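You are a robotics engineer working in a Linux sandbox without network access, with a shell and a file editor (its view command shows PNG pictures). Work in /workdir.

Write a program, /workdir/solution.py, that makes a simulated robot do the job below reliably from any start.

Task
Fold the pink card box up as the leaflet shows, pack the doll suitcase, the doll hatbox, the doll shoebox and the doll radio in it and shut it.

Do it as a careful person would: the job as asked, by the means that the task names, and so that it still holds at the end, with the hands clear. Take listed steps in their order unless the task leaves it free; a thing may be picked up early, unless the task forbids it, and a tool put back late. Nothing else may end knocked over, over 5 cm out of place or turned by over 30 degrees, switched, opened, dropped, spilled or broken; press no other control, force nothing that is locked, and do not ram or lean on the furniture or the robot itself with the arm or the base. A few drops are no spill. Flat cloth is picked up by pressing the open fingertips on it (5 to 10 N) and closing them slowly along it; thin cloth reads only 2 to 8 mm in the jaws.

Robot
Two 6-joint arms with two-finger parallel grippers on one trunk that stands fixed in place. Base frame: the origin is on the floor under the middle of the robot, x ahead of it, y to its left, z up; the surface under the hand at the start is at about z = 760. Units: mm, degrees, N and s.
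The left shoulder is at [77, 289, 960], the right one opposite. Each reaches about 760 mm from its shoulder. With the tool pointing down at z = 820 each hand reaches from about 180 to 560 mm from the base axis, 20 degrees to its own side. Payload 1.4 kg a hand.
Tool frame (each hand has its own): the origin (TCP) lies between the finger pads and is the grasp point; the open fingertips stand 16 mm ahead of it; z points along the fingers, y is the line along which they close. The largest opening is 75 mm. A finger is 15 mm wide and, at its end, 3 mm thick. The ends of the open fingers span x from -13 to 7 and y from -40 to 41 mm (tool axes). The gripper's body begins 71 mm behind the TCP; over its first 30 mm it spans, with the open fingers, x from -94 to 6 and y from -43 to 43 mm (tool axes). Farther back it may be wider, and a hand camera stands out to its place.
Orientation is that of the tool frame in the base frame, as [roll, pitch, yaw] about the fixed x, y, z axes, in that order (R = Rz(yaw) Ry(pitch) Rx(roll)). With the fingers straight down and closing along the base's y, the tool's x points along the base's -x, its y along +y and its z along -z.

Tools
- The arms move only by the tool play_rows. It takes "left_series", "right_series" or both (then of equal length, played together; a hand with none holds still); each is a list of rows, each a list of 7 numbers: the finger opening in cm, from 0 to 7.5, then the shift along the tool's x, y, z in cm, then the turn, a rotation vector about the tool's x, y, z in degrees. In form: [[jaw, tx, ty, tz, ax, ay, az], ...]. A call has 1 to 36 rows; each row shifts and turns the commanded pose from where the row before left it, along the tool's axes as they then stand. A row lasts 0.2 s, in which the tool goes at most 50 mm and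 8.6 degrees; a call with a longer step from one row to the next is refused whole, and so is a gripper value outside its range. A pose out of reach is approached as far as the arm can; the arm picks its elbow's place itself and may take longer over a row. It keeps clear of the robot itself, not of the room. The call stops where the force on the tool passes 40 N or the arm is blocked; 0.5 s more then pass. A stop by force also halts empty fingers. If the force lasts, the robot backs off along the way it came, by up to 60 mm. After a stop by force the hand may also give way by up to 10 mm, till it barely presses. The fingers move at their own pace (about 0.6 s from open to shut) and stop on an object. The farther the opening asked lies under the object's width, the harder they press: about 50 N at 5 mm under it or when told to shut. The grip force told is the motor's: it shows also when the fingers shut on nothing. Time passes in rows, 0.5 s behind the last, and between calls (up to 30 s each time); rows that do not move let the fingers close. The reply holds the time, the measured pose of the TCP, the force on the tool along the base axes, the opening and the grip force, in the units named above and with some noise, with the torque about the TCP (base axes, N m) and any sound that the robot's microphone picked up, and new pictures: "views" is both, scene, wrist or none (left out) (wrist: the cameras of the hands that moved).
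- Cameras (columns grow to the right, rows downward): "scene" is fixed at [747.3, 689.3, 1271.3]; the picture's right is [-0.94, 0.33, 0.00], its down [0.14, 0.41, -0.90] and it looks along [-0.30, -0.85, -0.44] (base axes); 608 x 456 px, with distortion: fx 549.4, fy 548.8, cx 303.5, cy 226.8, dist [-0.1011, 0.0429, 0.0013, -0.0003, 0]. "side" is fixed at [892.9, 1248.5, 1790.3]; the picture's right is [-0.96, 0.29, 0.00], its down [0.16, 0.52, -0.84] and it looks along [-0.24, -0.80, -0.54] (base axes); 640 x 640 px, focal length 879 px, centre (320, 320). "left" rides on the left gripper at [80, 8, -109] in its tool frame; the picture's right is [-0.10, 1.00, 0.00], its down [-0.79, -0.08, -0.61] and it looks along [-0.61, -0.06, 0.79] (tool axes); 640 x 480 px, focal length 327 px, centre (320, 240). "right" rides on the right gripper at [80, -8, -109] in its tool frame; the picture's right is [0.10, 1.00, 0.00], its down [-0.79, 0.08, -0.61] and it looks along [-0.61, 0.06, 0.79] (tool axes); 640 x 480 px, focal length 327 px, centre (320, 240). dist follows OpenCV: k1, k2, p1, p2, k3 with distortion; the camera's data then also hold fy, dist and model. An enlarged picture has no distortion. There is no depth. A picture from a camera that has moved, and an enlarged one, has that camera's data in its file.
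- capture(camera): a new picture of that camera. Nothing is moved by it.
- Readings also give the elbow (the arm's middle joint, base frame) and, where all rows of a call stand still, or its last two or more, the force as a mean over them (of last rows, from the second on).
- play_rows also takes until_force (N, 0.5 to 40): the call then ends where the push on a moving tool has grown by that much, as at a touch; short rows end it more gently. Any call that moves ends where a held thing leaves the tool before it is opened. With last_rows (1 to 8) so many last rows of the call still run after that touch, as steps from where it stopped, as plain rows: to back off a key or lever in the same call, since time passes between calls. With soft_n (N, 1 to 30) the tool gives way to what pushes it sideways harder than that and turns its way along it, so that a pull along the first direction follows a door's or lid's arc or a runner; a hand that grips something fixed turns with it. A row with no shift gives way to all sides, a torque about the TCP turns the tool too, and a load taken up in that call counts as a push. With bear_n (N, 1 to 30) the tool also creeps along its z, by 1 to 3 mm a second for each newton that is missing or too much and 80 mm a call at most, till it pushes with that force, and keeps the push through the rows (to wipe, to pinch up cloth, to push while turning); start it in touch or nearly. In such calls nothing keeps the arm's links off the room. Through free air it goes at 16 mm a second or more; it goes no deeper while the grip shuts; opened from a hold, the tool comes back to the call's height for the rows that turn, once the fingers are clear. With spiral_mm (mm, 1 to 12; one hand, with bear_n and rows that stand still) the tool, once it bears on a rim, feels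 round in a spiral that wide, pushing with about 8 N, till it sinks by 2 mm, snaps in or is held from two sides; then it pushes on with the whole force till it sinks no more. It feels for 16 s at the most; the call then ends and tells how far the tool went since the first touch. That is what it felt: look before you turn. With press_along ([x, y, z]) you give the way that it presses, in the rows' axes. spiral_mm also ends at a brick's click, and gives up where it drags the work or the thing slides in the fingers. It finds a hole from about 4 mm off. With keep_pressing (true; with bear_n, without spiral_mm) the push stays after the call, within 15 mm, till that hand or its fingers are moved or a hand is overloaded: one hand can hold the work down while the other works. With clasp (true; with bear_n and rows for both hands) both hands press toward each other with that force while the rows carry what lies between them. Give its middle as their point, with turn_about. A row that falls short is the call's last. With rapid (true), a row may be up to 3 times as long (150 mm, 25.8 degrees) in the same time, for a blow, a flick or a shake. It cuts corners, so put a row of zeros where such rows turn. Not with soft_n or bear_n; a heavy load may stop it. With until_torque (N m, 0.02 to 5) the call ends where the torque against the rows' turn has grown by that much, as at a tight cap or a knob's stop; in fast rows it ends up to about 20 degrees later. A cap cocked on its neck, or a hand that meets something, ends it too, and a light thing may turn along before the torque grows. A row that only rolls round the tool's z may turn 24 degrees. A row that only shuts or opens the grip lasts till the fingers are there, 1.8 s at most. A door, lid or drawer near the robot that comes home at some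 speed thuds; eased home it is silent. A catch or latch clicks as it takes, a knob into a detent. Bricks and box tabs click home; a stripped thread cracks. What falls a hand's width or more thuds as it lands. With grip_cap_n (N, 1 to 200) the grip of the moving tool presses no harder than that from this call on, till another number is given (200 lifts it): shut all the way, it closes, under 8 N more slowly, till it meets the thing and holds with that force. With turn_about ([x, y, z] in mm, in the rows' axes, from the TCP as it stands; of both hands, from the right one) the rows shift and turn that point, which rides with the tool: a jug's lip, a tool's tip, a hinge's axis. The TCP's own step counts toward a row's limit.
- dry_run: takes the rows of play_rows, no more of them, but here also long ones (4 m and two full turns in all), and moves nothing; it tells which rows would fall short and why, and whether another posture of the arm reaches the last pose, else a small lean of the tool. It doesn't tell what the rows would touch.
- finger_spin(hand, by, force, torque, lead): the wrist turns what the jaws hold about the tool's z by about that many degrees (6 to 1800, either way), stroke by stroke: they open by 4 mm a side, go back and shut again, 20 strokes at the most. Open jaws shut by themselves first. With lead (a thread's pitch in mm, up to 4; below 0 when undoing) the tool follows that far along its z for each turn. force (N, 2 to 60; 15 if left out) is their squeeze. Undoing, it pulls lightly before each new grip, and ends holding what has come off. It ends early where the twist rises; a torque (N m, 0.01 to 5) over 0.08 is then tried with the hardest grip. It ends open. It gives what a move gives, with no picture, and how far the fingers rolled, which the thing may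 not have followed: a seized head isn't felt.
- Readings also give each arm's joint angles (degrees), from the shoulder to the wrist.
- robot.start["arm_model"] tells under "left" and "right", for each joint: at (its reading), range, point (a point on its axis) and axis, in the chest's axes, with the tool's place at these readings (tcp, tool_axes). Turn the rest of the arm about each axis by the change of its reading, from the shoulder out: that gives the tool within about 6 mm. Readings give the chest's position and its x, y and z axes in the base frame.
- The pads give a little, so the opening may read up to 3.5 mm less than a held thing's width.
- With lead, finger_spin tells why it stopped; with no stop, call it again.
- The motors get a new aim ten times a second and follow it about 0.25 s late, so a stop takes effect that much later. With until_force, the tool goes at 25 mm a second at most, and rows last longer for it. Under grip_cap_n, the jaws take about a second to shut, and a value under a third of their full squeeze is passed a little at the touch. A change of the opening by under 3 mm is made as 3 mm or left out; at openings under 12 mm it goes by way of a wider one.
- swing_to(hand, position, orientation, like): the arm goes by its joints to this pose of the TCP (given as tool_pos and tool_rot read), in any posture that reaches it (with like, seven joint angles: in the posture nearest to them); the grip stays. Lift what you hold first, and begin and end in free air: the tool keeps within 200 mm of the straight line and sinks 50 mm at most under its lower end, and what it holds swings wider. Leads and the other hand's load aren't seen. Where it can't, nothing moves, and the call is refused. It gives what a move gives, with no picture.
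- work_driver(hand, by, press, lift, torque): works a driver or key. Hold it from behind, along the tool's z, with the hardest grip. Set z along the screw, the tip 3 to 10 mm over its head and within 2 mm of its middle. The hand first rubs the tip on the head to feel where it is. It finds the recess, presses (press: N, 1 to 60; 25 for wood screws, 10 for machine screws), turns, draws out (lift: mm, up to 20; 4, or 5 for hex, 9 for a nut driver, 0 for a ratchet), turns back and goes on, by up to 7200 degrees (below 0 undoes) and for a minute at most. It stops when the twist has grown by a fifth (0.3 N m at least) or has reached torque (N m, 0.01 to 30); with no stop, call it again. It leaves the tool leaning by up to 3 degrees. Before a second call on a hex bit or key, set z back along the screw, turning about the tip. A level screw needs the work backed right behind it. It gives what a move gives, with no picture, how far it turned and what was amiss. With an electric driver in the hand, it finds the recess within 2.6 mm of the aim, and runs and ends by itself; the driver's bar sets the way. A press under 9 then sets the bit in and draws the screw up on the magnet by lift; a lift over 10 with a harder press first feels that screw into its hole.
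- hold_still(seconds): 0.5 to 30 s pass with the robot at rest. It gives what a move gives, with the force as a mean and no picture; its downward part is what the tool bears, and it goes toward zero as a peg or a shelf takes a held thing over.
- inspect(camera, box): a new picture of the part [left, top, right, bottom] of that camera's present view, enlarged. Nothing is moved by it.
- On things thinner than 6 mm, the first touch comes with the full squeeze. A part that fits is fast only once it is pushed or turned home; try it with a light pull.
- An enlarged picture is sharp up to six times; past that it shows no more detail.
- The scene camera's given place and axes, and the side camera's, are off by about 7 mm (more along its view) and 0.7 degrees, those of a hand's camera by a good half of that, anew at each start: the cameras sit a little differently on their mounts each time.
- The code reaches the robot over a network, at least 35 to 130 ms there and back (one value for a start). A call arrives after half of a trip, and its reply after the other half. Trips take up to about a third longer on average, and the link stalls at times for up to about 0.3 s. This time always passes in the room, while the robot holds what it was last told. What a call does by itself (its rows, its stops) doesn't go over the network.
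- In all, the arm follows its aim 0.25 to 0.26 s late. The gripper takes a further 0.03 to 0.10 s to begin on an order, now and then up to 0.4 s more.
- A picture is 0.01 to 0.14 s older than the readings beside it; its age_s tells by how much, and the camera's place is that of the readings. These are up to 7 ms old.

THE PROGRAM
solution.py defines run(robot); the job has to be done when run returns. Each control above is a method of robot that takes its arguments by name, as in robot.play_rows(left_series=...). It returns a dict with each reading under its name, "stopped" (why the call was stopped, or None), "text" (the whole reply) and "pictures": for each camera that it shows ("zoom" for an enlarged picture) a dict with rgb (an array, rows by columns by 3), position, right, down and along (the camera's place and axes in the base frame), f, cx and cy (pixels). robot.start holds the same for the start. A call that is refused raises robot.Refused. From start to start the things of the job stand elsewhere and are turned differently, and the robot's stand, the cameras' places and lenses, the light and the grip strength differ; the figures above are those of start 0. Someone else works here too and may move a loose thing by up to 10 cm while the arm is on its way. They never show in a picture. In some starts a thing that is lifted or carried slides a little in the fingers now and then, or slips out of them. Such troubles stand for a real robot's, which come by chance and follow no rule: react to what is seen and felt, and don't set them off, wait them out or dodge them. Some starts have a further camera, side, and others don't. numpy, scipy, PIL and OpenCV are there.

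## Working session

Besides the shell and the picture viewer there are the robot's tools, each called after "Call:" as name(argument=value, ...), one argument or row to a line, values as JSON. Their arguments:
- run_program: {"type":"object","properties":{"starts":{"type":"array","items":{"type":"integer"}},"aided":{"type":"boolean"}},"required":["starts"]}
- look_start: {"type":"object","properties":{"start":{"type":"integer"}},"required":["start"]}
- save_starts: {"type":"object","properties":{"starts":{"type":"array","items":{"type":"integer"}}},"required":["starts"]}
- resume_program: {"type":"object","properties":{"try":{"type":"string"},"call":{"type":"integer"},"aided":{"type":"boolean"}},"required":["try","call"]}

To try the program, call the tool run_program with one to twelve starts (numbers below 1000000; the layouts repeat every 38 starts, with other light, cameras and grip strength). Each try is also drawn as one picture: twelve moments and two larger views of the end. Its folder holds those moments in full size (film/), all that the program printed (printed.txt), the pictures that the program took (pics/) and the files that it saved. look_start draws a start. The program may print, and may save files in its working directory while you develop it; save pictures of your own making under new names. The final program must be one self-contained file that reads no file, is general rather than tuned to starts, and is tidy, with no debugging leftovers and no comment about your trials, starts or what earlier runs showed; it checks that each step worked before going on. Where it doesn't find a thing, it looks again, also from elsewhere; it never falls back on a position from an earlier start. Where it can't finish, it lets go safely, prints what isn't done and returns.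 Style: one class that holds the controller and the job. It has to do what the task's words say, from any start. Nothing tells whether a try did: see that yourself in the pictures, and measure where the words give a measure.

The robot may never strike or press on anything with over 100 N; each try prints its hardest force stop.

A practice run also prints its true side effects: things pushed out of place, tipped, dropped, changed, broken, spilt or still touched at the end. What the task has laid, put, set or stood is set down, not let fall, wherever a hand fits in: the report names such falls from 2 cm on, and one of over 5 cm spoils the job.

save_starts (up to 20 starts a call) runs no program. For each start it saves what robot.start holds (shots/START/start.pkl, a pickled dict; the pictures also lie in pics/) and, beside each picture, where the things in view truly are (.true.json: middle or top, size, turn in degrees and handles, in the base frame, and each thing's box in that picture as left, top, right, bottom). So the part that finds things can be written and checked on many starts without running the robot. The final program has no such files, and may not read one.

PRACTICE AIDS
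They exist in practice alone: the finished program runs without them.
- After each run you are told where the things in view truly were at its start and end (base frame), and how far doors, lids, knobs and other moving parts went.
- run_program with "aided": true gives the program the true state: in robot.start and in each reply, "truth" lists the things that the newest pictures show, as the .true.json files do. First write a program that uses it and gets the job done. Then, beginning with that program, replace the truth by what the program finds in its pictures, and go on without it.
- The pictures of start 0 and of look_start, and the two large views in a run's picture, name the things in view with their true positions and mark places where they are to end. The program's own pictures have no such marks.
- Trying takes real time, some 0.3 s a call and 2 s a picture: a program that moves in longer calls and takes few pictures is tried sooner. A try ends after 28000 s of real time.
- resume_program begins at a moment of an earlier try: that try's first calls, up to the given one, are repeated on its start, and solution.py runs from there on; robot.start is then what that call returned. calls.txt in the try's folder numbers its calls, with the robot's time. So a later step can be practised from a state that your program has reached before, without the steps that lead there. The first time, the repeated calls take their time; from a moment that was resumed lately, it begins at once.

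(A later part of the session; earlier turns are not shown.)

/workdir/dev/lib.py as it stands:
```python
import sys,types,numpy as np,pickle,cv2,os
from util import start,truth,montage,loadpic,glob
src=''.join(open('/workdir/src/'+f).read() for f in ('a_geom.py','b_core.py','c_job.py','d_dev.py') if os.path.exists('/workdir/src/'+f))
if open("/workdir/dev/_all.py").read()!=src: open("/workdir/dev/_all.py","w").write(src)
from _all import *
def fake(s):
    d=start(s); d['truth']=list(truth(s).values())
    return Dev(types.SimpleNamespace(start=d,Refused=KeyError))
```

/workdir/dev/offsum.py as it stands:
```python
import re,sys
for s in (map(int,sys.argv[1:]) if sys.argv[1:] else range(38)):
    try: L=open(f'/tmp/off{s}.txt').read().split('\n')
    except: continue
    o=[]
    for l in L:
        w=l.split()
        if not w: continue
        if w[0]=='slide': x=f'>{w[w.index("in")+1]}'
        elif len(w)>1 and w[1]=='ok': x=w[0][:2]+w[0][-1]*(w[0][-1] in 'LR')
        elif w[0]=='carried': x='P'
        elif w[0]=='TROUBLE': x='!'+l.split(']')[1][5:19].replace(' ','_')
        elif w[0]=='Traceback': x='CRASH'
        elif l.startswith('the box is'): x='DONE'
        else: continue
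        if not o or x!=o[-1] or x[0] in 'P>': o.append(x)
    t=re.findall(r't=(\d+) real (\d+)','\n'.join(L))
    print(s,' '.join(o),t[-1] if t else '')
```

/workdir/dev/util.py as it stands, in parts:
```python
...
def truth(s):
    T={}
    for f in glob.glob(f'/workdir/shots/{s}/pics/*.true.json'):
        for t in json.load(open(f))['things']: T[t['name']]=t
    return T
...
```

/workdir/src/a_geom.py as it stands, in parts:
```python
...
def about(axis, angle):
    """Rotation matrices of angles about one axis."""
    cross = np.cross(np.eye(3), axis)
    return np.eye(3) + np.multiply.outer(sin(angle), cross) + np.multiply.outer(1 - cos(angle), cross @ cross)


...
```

Call:
run_program(
  starts=[0,3,6,7,8,9],
  aided=true,
)

```text
start 0: the program ran to its end; ended at 344 s after 216 calls; force stops 0; side effects: none; picture: runs/077_start0/film.png
truly, at the start (base frame, mm): pink card box middle [411.0, -192.0, 762.0], turned -137.0 degrees; doll suitcase middle [576.0, 14.0, 773.0], turned 33.0 degrees; pink card box inside top [412.0, -194.0, 763.0], turned -137.0 degrees; doll hatbox middle [655.0, 62.0, 773.0], turned 29.0 degrees; doll shoebox middle [535.0, 89.0, 773.0], turned 22.0 degrees; doll radio middle [615.0, 134.0, 772.0], turned 35.0 degrees; pink card box right side middle [323.0, -275.0, 762.0], turned to 0.0 degrees (shut 90.0, open 0.0); pink card box right front ear middle [256.0, -203.0, 762.0], turned to 0.0 degrees (shut 90.0, open 0.0); pink card box front wall middle [345.0, -122.0, 761.0], turned to -0.0 degrees (shut 90.0, open 0.0); pink card box wall top middle [327.0, -102.0, 761.0], turned to 0.0 degrees (shut 90.0, open 0.0); pink card box inner wall middle [308.0, -83.0, 761.0], turned to 0.0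 degrees (shut 90.0, open 0.0); pink card box right back ear middle [388.0, -344.0, 762.0], turned to 0.0 degrees (shut 90.0, open 0.0); pink card box back wall middle [476.0, -262.0, 761.0], turned to -0.0 degrees (shut 90.0, open 0.0); pink card box left front ear middle [432.0, -39.0, 761.0], turned to -0.0 degrees (shut 90.0, open 0.0); pink card box left side middle [499.0, -110.0, 761.0], turned to 0.0 degrees (shut 90.0, open 0.0); pink card box right lid wing middle [459.0, -406.0, 761.0], turned to 0.0 degrees (shut 90.0, open 0.0)
truly, at the end (base frame, mm): pink card box middle [492.0, -189.0, 779.0], turned -103.0 degrees; doll suitcase middle [576.0, 14.0, 773.0], turned 33.0 degrees; pink card box inside top [494.0, -190.0, 780.0], turned -103.0 degrees; doll hatbox middle [655.0, 62.0, 773.0], turned 29.0 degrees; doll shoebox middle [535.0, 89.0, 773.0], turned 22.0 degrees; doll radio middle [615.0, 134.0, 772.0], turned 35.0 degrees; red dress doll right leg middle [345.0, -545.0, 858.0], turned to 66.0 degrees (shut 0.0, open 90.0); red dress doll left leg middle [349.0, -544.0, 837.0], turned to 25.0 degrees (shut 0.0, open 90.0); red dress doll middle [355.0, -579.0, 858.0], turned -141.0 degrees; toy swing middle [353.0, -565.0, 865.0], turned -125.0 degrees; red dress doll head middle [359.0, -599.0, 870.0], turned to 0.3 degrees (shut 0.0, open 50.0); swing seat middle [351.0, -554.0, 829.0], turned to 5.1 degrees (shut 0.0, open 45.0); red dress doll left arm middle [339.0, -585.0, 849.0], turned to 44.2 degrees (shut 0.0, open 170.0); pink card box right front ear middle [370.0, -282.0, 762.0], turned to 1.3 degrees (shut 90.0, open 0.0); pink card box inner wall middle [346.0, -154.0, 778.0], turned to 0.6 degrees (shut 90.0, open 0.0);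 pink card box wall top middle [373.0, -161.0, 778.0], turned to 0.8 degrees (shut 90.0, open 0.0)
truly, parts that move: pink card box right side turns from 90 (shut) to 0 (open) degrees: 0 at the start, 0 to 43.4 on the way, 9.9 at the end; pink card box right front ear turns from 90 (shut) to 0 (open) degrees: 0 at the start, 0 to 1.3 on the way, 1.3 at the end; pink card box front wall turns from 90 (shut) to 0 (open) degrees: -0 at the start, -0 to 2.8 on the way, 1.1 at the end; pink card box wall top turns from 90 (shut) to 0 (open) degrees: 0 at the start, 0 to 0.8 on the way, 0.8 at the end; pink card box inner wall turns from 90 (shut) to 0 (open) degrees: 0 at the start, 0 to 0.6 on the way, 0.6 at the end; pink card box right back ear turns from 90 (shut) to 0 (open) degrees: 0 at the start, 0 to 0.4 on the way, 0.4 at the end; pink card box back wall turns from 90 (shut) to 0 (open) degrees: -0 at the start, -0 to 13.2 on the way, 2 at the end; pink card box left front ear turns from 90 (shut) to 0 (open) degrees: -0 at the start, -78.9 to -0 on the way, -41.6 at the end
the left arm was stopped: stopped in row 15 (left hand): the held thing left the tool; the commanded pose is now the measured one
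pdate(pictures, names, others)
                        ~~~~~~~~~~~~~~^^^^^^^^^^^^^^^^^^^^^^^^^
  File "solution.py", line 1363, in update
    margins = self.margins = {name: self.scan(views, [name], WEAK if {*names} & {*carriers(name)} else STRONG) for name in NAMES if name in (*names, *others)}
                                    ~~~~~~~~~^^^^^^^^^^^^^^^^^^^^^^^^^^^^^^^^^^^^^^^^^^^^^^^^^^^^^^^^^^^^^^^^^
  File "solution.py", line 1351, in scan
    return scores[best] - scores[abs(tried - tried[best]).max(1) > 20].max()
                          ~~~~~~~~~~~~~~~~~~~~~~~~~~~~~~~~~~~~~~~~~~~~~~~~^^
    return umr_maximum(a, axis, None, out, keepdims, initial, where)
ValueError: zero-size array to reduction operation maximum which has no identity

t=344 real 485 cpu 59

start 3: the program ran to its end; ended at 2173 s after 1555 calls; force stops 0; side effects: tie was pushed out of place; picture: runs/077_start3/film.png
truly, at the start (base frame, mm): pink card box middle [504.0, -202.0, 761.0], turned -94.0 degrees; doll suitcase middle [458.0, 75.0, 773.0], turned 60.0 degrees; pink card box inside top [506.0, -202.0, 763.0], turned -94.0 degrees; doll hatbox middle [506.0, 153.0, 773.0], turned 56.0 degrees; doll shoebox middle [387.0, 123.0, 773.0], turned 49.0 degrees; doll radio middle [438.0, 199.0, 772.0], turned 62.0 degrees; pink card box wall top middle [381.0, -193.0, 761.0], turned to -0.0 degrees (shut 90.0, open 0.0); pink card box inner wall middle [355.0, -191.0, 761.0], turned to 0.0 degrees (shut 90.0, open 0.0); pink card box front wall middle [409.0, -195.0, 761.0], turned to -0.0 degrees (shut 90.0, open 0.0); pink card box right front ear middle [398.0, -315.0, 761.0], turned to -0.0 degrees (shut 90.0, open 0.0); pink card box left front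 ear middle [416.0, -74.0, 761.0], turned to -0.0 degrees (shut 90.0, open 0.0); pink card box right side middle [495.0, -322.0, 761.0], turned to 0.0 degrees (shut 90.0, open 0.0); small white tray middle [447.0, 138.0, 765.0], turned 56.0 degrees; pink card box left side middle [513.0, -82.0, 761.0], turned to 0.0 degrees (shut 90.0, open 0.0); pink card box back wall middle [600.0, -209.0, 761.0], turned to -0.0 degrees (shut 90.0, open 0.0); pink card box right back ear middle [590.0, -329.0, 761.0], turned to 0.0 degrees (shut 90.0, open 0.0)
truly, at the end (base frame, mm): pink card box middle [460.0, -121.0, 761.0], turned -152.0 degrees; doll suitcase middle [413.0, -130.0, 772.0], turned 47.0 degrees; pink card box inside top [461.0, -123.0, 763.0], turned -152.0 degrees; doll hatbox middle [515.0, -114.0, 772.0], turned -61.0 degrees; doll shoebox middle [488.0, -68.0, 772.0], turned 24.0 degrees; doll radio middle [454.0, -163.0, 771.0], turned 42.0 degrees; pink card box right lid wing middle [411.0, -224.0, 863.0], turned to 90.1 degrees (shut 90.0, open 0.0); pink card box lid flap middle [485.0, -169.0, 938.0], turned to 47.8 degrees (shut 90.0, open 0.0); pink card box lid middle [500.0, -197.0, 864.0], turned to 51.3 degrees (shut 90.0, open 0.0); pink card box right back ear middle [431.0, -213.0, 785.0], turned to 90.5 degrees (shut 90.0, open 0.0); pink card box right side middle [375.0, -166.0, 786.0], turned to 91.5 degrees (shut 90.0, open 0.0); pink card box back wall middle [500.0, -198.0, 780.0], turned to 51.6 degrees (shut 90.0, open 0.0); pink card box left lid wing middle [574.0, -138.0, 863.0], turned to 88.6 degrees (shut 90.0, open 0.0); pink card box wall top middle [428.0, -61.0, 810.0], turned to 85.4 degrees (shut 90.0, open 0.0)
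truly, parts that move: pink card box wall top turns from 90 (shut) to 0 (open) degrees: -0 at the start, -0 to 97.6 on the way, 85.4 at the end; pink card box inner wall turns from 90 (shut) to 0 (open) degrees: 0 at the start, 0 to 109.9 on the way, 93.7 at the end; pink card box front wall turns from 90 (shut) to 0 (open) degrees: -0 at the start, -0.1 to 91 on the way, 89.4 at the end; pink card box right front ear turns from 90 (shut) to 0 (open) degrees: -0 at the start, -78.9 to 172 on the way, 89.6 at the end; pink card box left front ear turns from 90 (shut) to 0 (open) degrees: -0 at the start, -78.9 to 172 on the way, 89.6 at the end; pink card box right side turns from 90 (shut) to 0 (open) degrees: 0 at the start, 0 to 161.5 on the way, 91.5 at the end; pink card box left side turns from 90 (shut) to 0 (open) degrees: 0 at the start, 0 to 161.8 on the way, 90.6 at the end; pink card box back wall turns from 90 (shut) to 0 (open) degrees: -0 at the start, -1.7 to 90.6 on the way, 51.6 at the end
the lid doesn't go between the walls
the lid doesn't go between the walls
the lid doesn't go between the walls
the lid doesn't go between the walls
the lid doesn't go between the walls
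the box isn't as it was
the box isn't as it was
the lid doesn't go between the walls
the lid doesn't go between the walls
the box isn't as it was
the lid doesn't go between the walls
the lid doesn't go between the walls
DEV TIME
not done: lid
t=2173 real 3172 cpu 407

start 6: the program ran to its end; ended at 2132 s after 1588 calls; force stops 0; side effects: none; picture: runs/077_start6/film.png
truly, at the start (base frame, mm): pink card box middle [282.0, -190.0, 761.0], turned -137.0 degrees; doll suitcase middle [439.0, 26.0, 773.0], turned -46.0 degrees; pink card box inside top [283.0, -192.0, 763.0], turned -137.0 degrees; doll hatbox middle [501.0, -41.0, 773.0], turned -50.0 degrees; doll shoebox middle [505.0, 82.0, 773.0], turned -57.0 degrees; doll radio middle [564.0, 11.0, 772.0], turned -44.0 degrees; pink card box front wall middle [217.0, -120.0, 761.0], turned to -0.0 degrees (shut 90.0, open 0.0); pink card box left side middle [371.0, -109.0, 761.0], turned to 0.0 degrees (shut 90.0, open 0.0); pink card box wall top middle [199.0, -100.0, 761.0], turned to -0.0 degrees (shut 90.0, open 0.0); pink card box back wall middle [347.0, -261.0, 761.0], turned to -0.0 degrees (shut 90.0, open 0.0); pink card box left front ear middle [305.0, -37.0, 761.0], turned to -0.0 degrees (shut 90.0, open 0.0); pink card box inner wall middle [181.0, -80.0, 761.0], turned to -0.0 degrees (shut 90.0, open 0.0); pink card box left back ear middle [435.0, -179.0, 761.0], turned to 0.0 degrees (shut 90.0, open 0.0); pink card box right side middle [193.0, -272.0, 761.0], turned to 0.0 degrees (shut 90.0, open 0.0); pink card box right front ear middle [128.0, -200.0, 761.0], turned to -0.0 degrees (shut 90.0, open 0.0); pink card box right back ear middle [258.0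, -342.0, 761.0], turned to 0.0 degrees (shut 90.0, open 0.0)
truly, at the end (base frame, mm): pink card box middle [338.0, -167.0, 761.0], turned -158.0 degrees; doll suitcase middle [446.0, 9.0, 773.0], turned -51.0 degrees; pink card box inside top [339.0, -169.0, 763.0], turned -158.0 degrees; doll hatbox middle [511.0, -35.0, 773.0], turned -50.0 degrees; doll shoebox middle [513.0, 87.0, 773.0], turned -56.0 degrees; doll radio middle [574.0, 18.0, 772.0], turned -44.0 degrees; pink card box lid flap middle [420.0, -374.0, 882.0], turned to 54.1 degrees (shut 90.0, open 0.0); pink card box right lid wing middle [313.0, -348.0, 842.0], turned to 96.2 degrees (shut 90.0, open 0.0); red dress doll right leg middle [298.0, -517.0, 858.0], turned to 66.0 degrees (shut 0.0, open 90.0); pink card box lid middle [399.0, -322.0, 825.0], turned to -0.5 degrees (shut 90.0, open 0.0); red dress doll right arm middle [305.0, -546.0, 876.0], turned to 45.5 degrees (shut 0.0, open 170.0); red dress doll left leg middle [302.0, -516.0, 837.0], turned to 25.0 degrees (shut 0.0, open 90.0); red dress doll middle [308.0, -551.0, 858.0], turned -141.0 degrees; toy swing middle [306.0, -537.0, 865.0], turned -125.0 degrees; red dress doll head middle [311.0, -571.0, 870.0], turned to 0.2 degrees (shut 0.0, open 50.0); pink card box left lid wing middle [482.0, -282.0, 842.0], turned to 90.5 degrees (shut 90.0, open 0.0)
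truly, parts that move: pink card box front wall turns from 90 (shut) to 0 (open) degrees: -0 at the start, -0 to 90.9 on the way, 89.5 at the end; pink card box left side turns from 90 (shut) to 0 (open) degrees: 0 at the start, 0 to 161.5 on the way, 91.6 at the end; pink card box wall top turns from 90 (shut) to 0 (open) degrees: -0 at the start, -0 to 98.4 on the way, 80.4 at the end; pink card box back wall turns from 90 (shut) to 0 (open) degrees: -0 at the start, -2.2 to 90.6 on the way, 34.1 at the end; pink card box left front ear turns from 90 (shut) to 0 (open) degrees: -0 at the start, -78.9 to 172 on the way, 89.6 at the end; pink card box inner wall turns from 90 (shut) to 0 (open) degrees: -0 at the start, -0 to 108.9 on the way, 98.7 at the end; pink card box left back ear turns from 90 (shut) to 0 (open) degrees: 0 at the start, -78.9 to 172 on the way, 92.1 at the end; pink card box right side turns from 90 (shut) to 0 (open) degrees: 0 at the start, 0 to 161.7 on the way, 91.6 at the end
the box has no place where the arms reach it
the box has no place where the arms reach it
the box isn't as it was
the box isn't as it was
the box isn't as it was
the box isn't as it was
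the box isn't as it was
the box isn't as it was
the box isn't as it was
the box isn't as it was
the box isn't as it was
the box isn't as it was
the box isn't as it was
the box isn't as it was
the box isn't as it was
the box isn't as it was
the box isn't as it was
the box isn't as it was
the box isn't as it was
DEV TIME
not done: suitcase, hatbox, shoebox, radio, lid
t=2132 real 3173 cpu 364

start 7: the program ran to its end; ended at 1671 s after 1143 calls; force stops 0; side effects: tie was pushed out of place; picture: runs/077_start7/film.png
truly, at the start (base frame, mm): pink card box middle [313.0, -193.0, 761.0], turned -148.0 degrees; doll suitcase middle [494.0, 13.0, 773.0], turned 49.0 degrees; pink card box inside top [314.0, -195.0, 763.0], turned -148.0 degrees; doll hatbox middle [555.0, 81.0, 773.0], turned 45.0 degrees; doll shoebox middle [432.0, 74.0, 773.0], turned 38.0 degrees; doll radio middle [497.0, 139.0, 772.0], turned 51.0 degrees; pink card box back wall middle [364.0, -274.0, 761.0], turned to -0.0 degrees (shut 90.0, open 0.0); pink card box left side middle [415.0, -128.0, 761.0], turned to 0.0 degrees (shut 90.0, open 0.0); pink card box front wall middle [262.0, -112.0, 761.0], turned to -0.0 degrees (shut 90.0, open 0.0); pink card box left back ear middle [466.0, -209.0, 761.0], turned to 0.0 degrees (shut 90.0, open 0.0); pink card box right side middle [211.0, -258.0, 761.0], turned to 0.0 degrees (shut 90.0, open 0.0); pink card box wall top middle [247.0, -89.0, 761.0], turned to -0.0 degrees (shut 90.0, open 0.0); pink card box right back ear middle [263.0, -338.0, 761.0], turned to 0.0 degrees (shut 90.0, open 0.0); pink card box lid middle [413.0, -350.0, 761.0], turned to 0.0 degrees (shut 90.0, open 0.0); pink card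 box left front ear middle [362.0, -46.0, 761.0], turned to -0.0 degrees (shut 90.0, open 0.0); pink card box inner wall middle [232.0, -67.0, 761.0], turned to 0.0 degrees (shut 90.0, open 0.0)
truly, at the end (base frame, mm): pink card box middle [347.0, -70.0, 761.0], turned 165.0 degrees; doll suitcase middle [298.0, -86.0, 772.0], turned 9.0 degrees; pink card box inside top [346.0, -72.0, 763.0], turned 165.0 degrees; doll hatbox middle [394.0, -63.0, 772.0], turned 43.0 degrees; doll radio middle [318.0, -25.0, 790.0], turned -11.0 degrees; pink card box lid flap middle [326.0, -147.0, 942.0], turned to 55.2 degrees (shut 90.0, open 0.0); pink card box lid middle [321.0, -166.0, 865.0], turned to 41.4 degrees (shut 90.0, open 0.0); red dress doll right leg middle [239.0, -510.0, 858.0], turned to 66.0 degrees (shut 0.0, open 90.0); red dress doll right arm middle [247.0, -539.0, 876.0], turned to 45.5 degrees (shut 0.0, open 170.0); pink card box left lid wing middle [414.0, -172.0, 868.0], turned to 93.5 degrees (shut 90.0, open 0.0); red dress doll left leg middle [243.0, -509.0, 837.0], turned to 25.0 degrees (shut 0.0, open 90.0); red dress doll middle [249.0, -544.0, 858.0], turned -141.0 degrees; red dress doll head middle [253.0, -564.0, 870.0], turned to 0.3 degrees (shut 0.0, open 50.0); toy swing middle [247.0, -530.0, 865.0], turned -125.0 degrees; pink card box right lid wing middle [238.0, -125.0, 868.0], turned to 93.9 degrees (shut 90.0, open 0.0); swing seat middle [245.0, -519.0, 829.0], turned to 5.1 degrees (shut 0.0, open 45.0)
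truly, parts that move: pink card box back wall turns from 90 (shut) to 0 (open) degrees: -0 at the start, -2.3 to 91.3 on the way, 50.9 at the end; pink card box left side turns from 90 (shut) to 0 (open) degrees: 0 at the start, 0 to 160.8 on the way, 91.4 at the end; pink card box front wall turns from 90 (shut) to 0 (open) degrees: -0 at the start, -0 to 90.8 on the way, 89.5 at the end; pink card box left back ear turns from 90 (shut) to 0 (open) degrees: 0 at the start, -77.2 to 172 on the way, 93 at the end; pink card box right side turns from 90 (shut) to 0 (open) degrees: 0 at the start, 0 to 160.1 on the way, 90.4 at the end; pink card box wall top turns from 90 (shut) to 0 (open) degrees: -0 at the start, -0 to 93.8 on the way, 82.4 at the end; pink card box right back ear turns from 90 (shut) to 0 (open) degrees: 0 at the start, -67.4 to 172 on the way, 91.5 at the end; pink card box lid turns from 90 (shut) to 0 (open) degrees: 0 at the start, -3.5 to 71.7 on the way, 41.4 at the end
the fingers missed the shoebox
the box has no place where the arms reach it
the box has no place where the arms reach it
the box has no place where the arms reach it
the box has no place where the arms reach it
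the box isn't to be made out
the box is folded, packed and shut
t=1671 real 2528 cpu 348

start 8: the program ran to its end; ended at 3009 s after 1781 calls; force stops 0; side effects: none; picture: runs/077_start8/film.png
truly, at the start (base frame, mm): pink card box middle [286.0, -273.0, 761.0], turned -123.0 degrees; doll suitcase middle [527.0, -52.0, 773.0], turned 66.0 degrees; pink card box inside top [288.0, -274.0, 763.0], turned -123.0 degrees; doll hatbox middle [567.0, 31.0, 773.0], turned 62.0 degrees; doll shoebox middle [451.0, -11.0, 773.0], turned 55.0 degrees; doll radio middle [495.0, 70.0, 772.0], turned 68.0 degrees; pink card box back wall middle [366.0, -325.0, 761.0], turned to -0.0 degrees (shut 90.0, open 0.0); pink card box front wall middle [206.0, -220.0, 761.0], turned to -0.0 degrees (shut 90.0, open 0.0); pink card box left side middle [352.0, -172.0, 761.0], turned to 0.0 degrees (shut 90.0, open 0.0); pink card box wall top middle [183.0, -205.0, 761.0], turned to -0.0 degrees (shut 90.0, open 0.0); pink card box left back ear middle [432.0, -224.0, 761.0], turned to 0.0 degrees (shut 90.0, open 0.0); pink card box left front ear middle [271.0, -119.0, 761.0], turned to -0.0 degrees (shut 90.0, open 0.0); pink card box right side middle [220.0, -374.0, 761.0], turned to 0.0 degrees (shut 90.0, open 0.0); pink card box inner wall middle [161.0, -191.0, 761.0], turned to 0.0 degrees (shut 90.0, open 0.0); pink card box right back ear middle [300.0, -426.0, 761.0], turned to 0.0 degrees (shut 90.0, open 0.0); pink card box right front ear middle [139.0, -320.0, 761.0], turned to -0.0 degrees (shut 90.0, open 0.0)
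truly, at the end (base frame, mm): pink card box middle [403.0, -236.0, 761.0], turned -22.0 degrees; doll suitcase middle [352.0, -239.0, 772.0], turned 158.0 degrees; doll hatbox middle [368.0, -188.0, 772.0], turned 84.0 degrees; doll shoebox middle [447.0, -278.0, 772.0], turned 82.0 degrees; doll radio middle [454.0, -216.0, 771.0], turned 152.0 degrees; pink card box lid flap middle [436.0, -155.0, 950.0], turned to 2.3 degrees (shut 90.0, open 0.0); pink card box wall top middle [378.0, -300.0, 810.0], turned to 83.6 degrees (shut 90.0, open 0.0); red dress doll right leg middle [275.0, -545.0, 858.0], turned to 66.0 degrees (shut 0.0, open 90.0); pink card box left lid wing middle [348.0, -130.0, 865.0], turned to 95.7 degrees (shut 90.0, open 0.0); red dress doll right arm middle [282.0, -574.0, 876.0], turned to 45.5 degrees (shut 0.0, open 170.0); pink card box left front ear middle [316.0, -276.0, 785.0], turned to 89.6 degrees (shut 90.0, open 0.0); pink card box front wall middle [377.0, -303.0, 786.0], turned to 89.4 degrees (shut 90.0, open 0.0); pink card box inner wall middle [380.0, -297.0, 787.0], turned to 95.4 degrees (shut 90.0, open 0.0); red dress doll left leg middle [278.0, -544.0, 837.0], turned to 25.0 degrees (shut 0.0, open 90.0); red dress doll middle [285.0, -579.0, 858.0], turned -141.0 degrees; pink card box lid middle [439.0, -146.0, 864.0], turned to 46.5 degrees (shut 90.0, open 0.0)
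truly, parts that move: pink card box back wall turns from 90 (shut) to 0 (open) degrees: -0 at the start, -2.1 to 90.6 on the way, 48.9 at the end; pink card box front wall turns from 90 (shut) to 0 (open) degrees: -0 at the start, -0 to 91.4 on the way, 89.4 at the end; pink card box left side turns from 90 (shut) to 0 (open) degrees: 0 at the start, 0 to 146.9 on the way, 91.2 at the end; pink card box wall top turns from 90 (shut) to 0 (open) degrees: -0 at the start, -0 to 97.4 on the way, 83.6 at the end; pink card box left back ear turns from 90 (shut) to 0 (open) degrees: 0 at the start, -27.9 to 172 on the way, 89.5 at the end; pink card box left front ear turns from 90 (shut) to 0 (open) degrees: -0 at the start, -27.9 to 172 on the way, 89.6 at the end; pink card box right side turns from 90 (shut) to 0 (open) degrees: 0 at the start, 0 to 161.8 on the way, 89.8 at the end; pink card box inner wall turns from 90 (shut) to 0 (open) degrees: 0 at the start, 0 to 107.7 on the way, 95.4 at the end
the left arm was stopped: stopped in row 4 (left hand): the arm was blocked; the commanded pose is now the measured one
the box isn't to be made out
the box isn't to be made out
the box isn't to be made out
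the box isn't to be made out
the box isn't to be made out
the box isn't to be made out
the box isn't to be made out
the box isn't to be made out
the box isn't to be made out
the box isn't to be made out
too much goes wrong
the box is folded, packed and shut
t=3009 real 3951 cpu 764

start 9: the program ran to its end; ended at 1534 s after 1172 calls; force stops 0; side effects: tie was pushed out of place; picture: runs/077_start9/film.png
truly, at the start (base frame, mm): pink card box middle [283.0, -105.0, 761.0], turned -130.0 degrees; doll suitcase middle [558.0, 211.0, 773.0], turned -136.0 degrees; pink card box inside top [284.0, -106.0, 763.0], turned -130.0 degrees; doll hatbox middle [491.0, 149.0, 773.0], turned -140.0 degrees; doll shoebox middle [614.0, 145.0, 773.0], turned -147.0 degrees; doll radio middle [543.0, 86.0, 772.0], turned -134.0 degrees; pink card box back wall middle [356.0, -166.0, 761.0], turned to -0.0 degrees (shut 90.0, open 0.0); pink card box left side middle [361.0, -12.0, 761.0], turned to 0.0 degrees (shut 90.0, open 0.0); pink card box left back ear middle [433.0, -73.0, 761.0], turned to 0.0 degrees (shut 90.0, open 0.0); pink card box front wall middle [210.0, -43.0, 761.0], turned to -0.0 degrees (shut 90.0, open 0.0); pink card box wall top middle [189.0, -25.0, 761.0], turned to -0.0 degrees (shut 90.0, open 0.0); pink card box right side middle [205.0, -197.0, 761.0], turned to 0.0 degrees (shut 90.0, open 0.0); pink card box left front ear middle [286.0, 50.0, 761.0], turned to -0.0 degrees (shut 90.0, open 0.0); pink card box right back ear middle [278.0, -258.0, 761.0], turned to 0.0 degrees (shut 90.0, open 0.0); pink card box lid middle [426.0, -224.0, 761.0], turned to -0.0 degrees (shut 90.0, open 0.0); pink card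 box inner wall middle [168.0, -8.0, 761.0], turned to -0.0 degrees (shut 90.0, open 0.0)
truly, at the end (base frame, mm): pink card box middle [386.0, -143.0, 761.0], turned 22.0 degrees; doll suitcase middle [428.0, -141.0, 772.0], turned 1.0 degrees; pink card box inside top [385.0, -141.0, 763.0], turned 22.0 degrees; doll hatbox middle [357.0, -188.0, 772.0], turned -1.0 degrees; doll shoebox middle [332.0, -138.0, 772.0], turned 47.0 degrees; doll radio middle [416.0, -88.0, 771.0], turned 10.0 degrees; red dress doll right leg middle [310.0, -439.0, 858.0], turned to 66.0 degrees (shut 0.0, open 90.0); red dress doll head middle [323.0, -493.0, 870.0], turned to 0.3 degrees (shut 0.0, open 50.0); red dress doll middle [320.0, -473.0, 858.0], turned -141.0 degrees; red dress doll left leg middle [314.0, -438.0, 837.0], turned to 25.0 degrees (shut 0.0, open 90.0); toy swing middle [318.0, -459.0, 865.0], turned -125.0 degrees; red dress doll left arm middle [304.0, -479.0, 849.0], turned to 44.2 degrees (shut 0.0, open 170.0); swing seat middle [315.0, -448.0, 829.0], turned to 5.1 degrees (shut 0.0, open 45.0); pink card box left front ear middle [349.0, -231.0, 785.0], turned to 89.6 degrees (shut 90.0, open 0.0); pink card box wall top middle [411.0, -206.0, 810.0], turned to 82.7 degrees (shut 90.0, open 0.0); pink card box left side middle [296.0, -178.0, 786.0], turned to 90.7 degrees (shut 90.0, open 0.0)
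truly, parts that move: pink card box back wall turns from 90 (shut) to 0 (open) degrees: -0 at the start, -2.8 to 90.6 on the way, 87.5 at the end; pink card box left side turns from 90 (shut) to 0 (open) degrees: 0 at the start, 0 to 161.5 on the way, 90.7 at the end; pink card box left back ear turns from 90 (shut) to 0 (open) degrees: 0 at the start, -78.9 to 172 on the way, 89.5 at the end; pink card box front wall turns from 90 (shut) to 0 (open) degrees: -0 at the start, -0 to 90.8 on the way, 89.5 at the end; pink card box wall top turns from 90 (shut) to 0 (open) degrees: -0 at the start, -0 to 97.2 on the way, 82.7 at the end; pink card box right side turns from 90 (shut) to 0 (open) degrees: 0 at the start, 0 to 161.8 on the way, 90.6 at the end; pink card box left front ear turns from 90 (shut) to 0 (open) degrees: -0 at the start, -78.9 to 172 on the way, 89.6 at the end; pink card box right back ear turns from 90 (shut) to 0 (open) degrees: 0 at the start, -78.9 to 172 on the way, 89.5 at the end
the box isn't as it was
the box is folded, packed and shut
t=1534 real 2356 cpu 248
```

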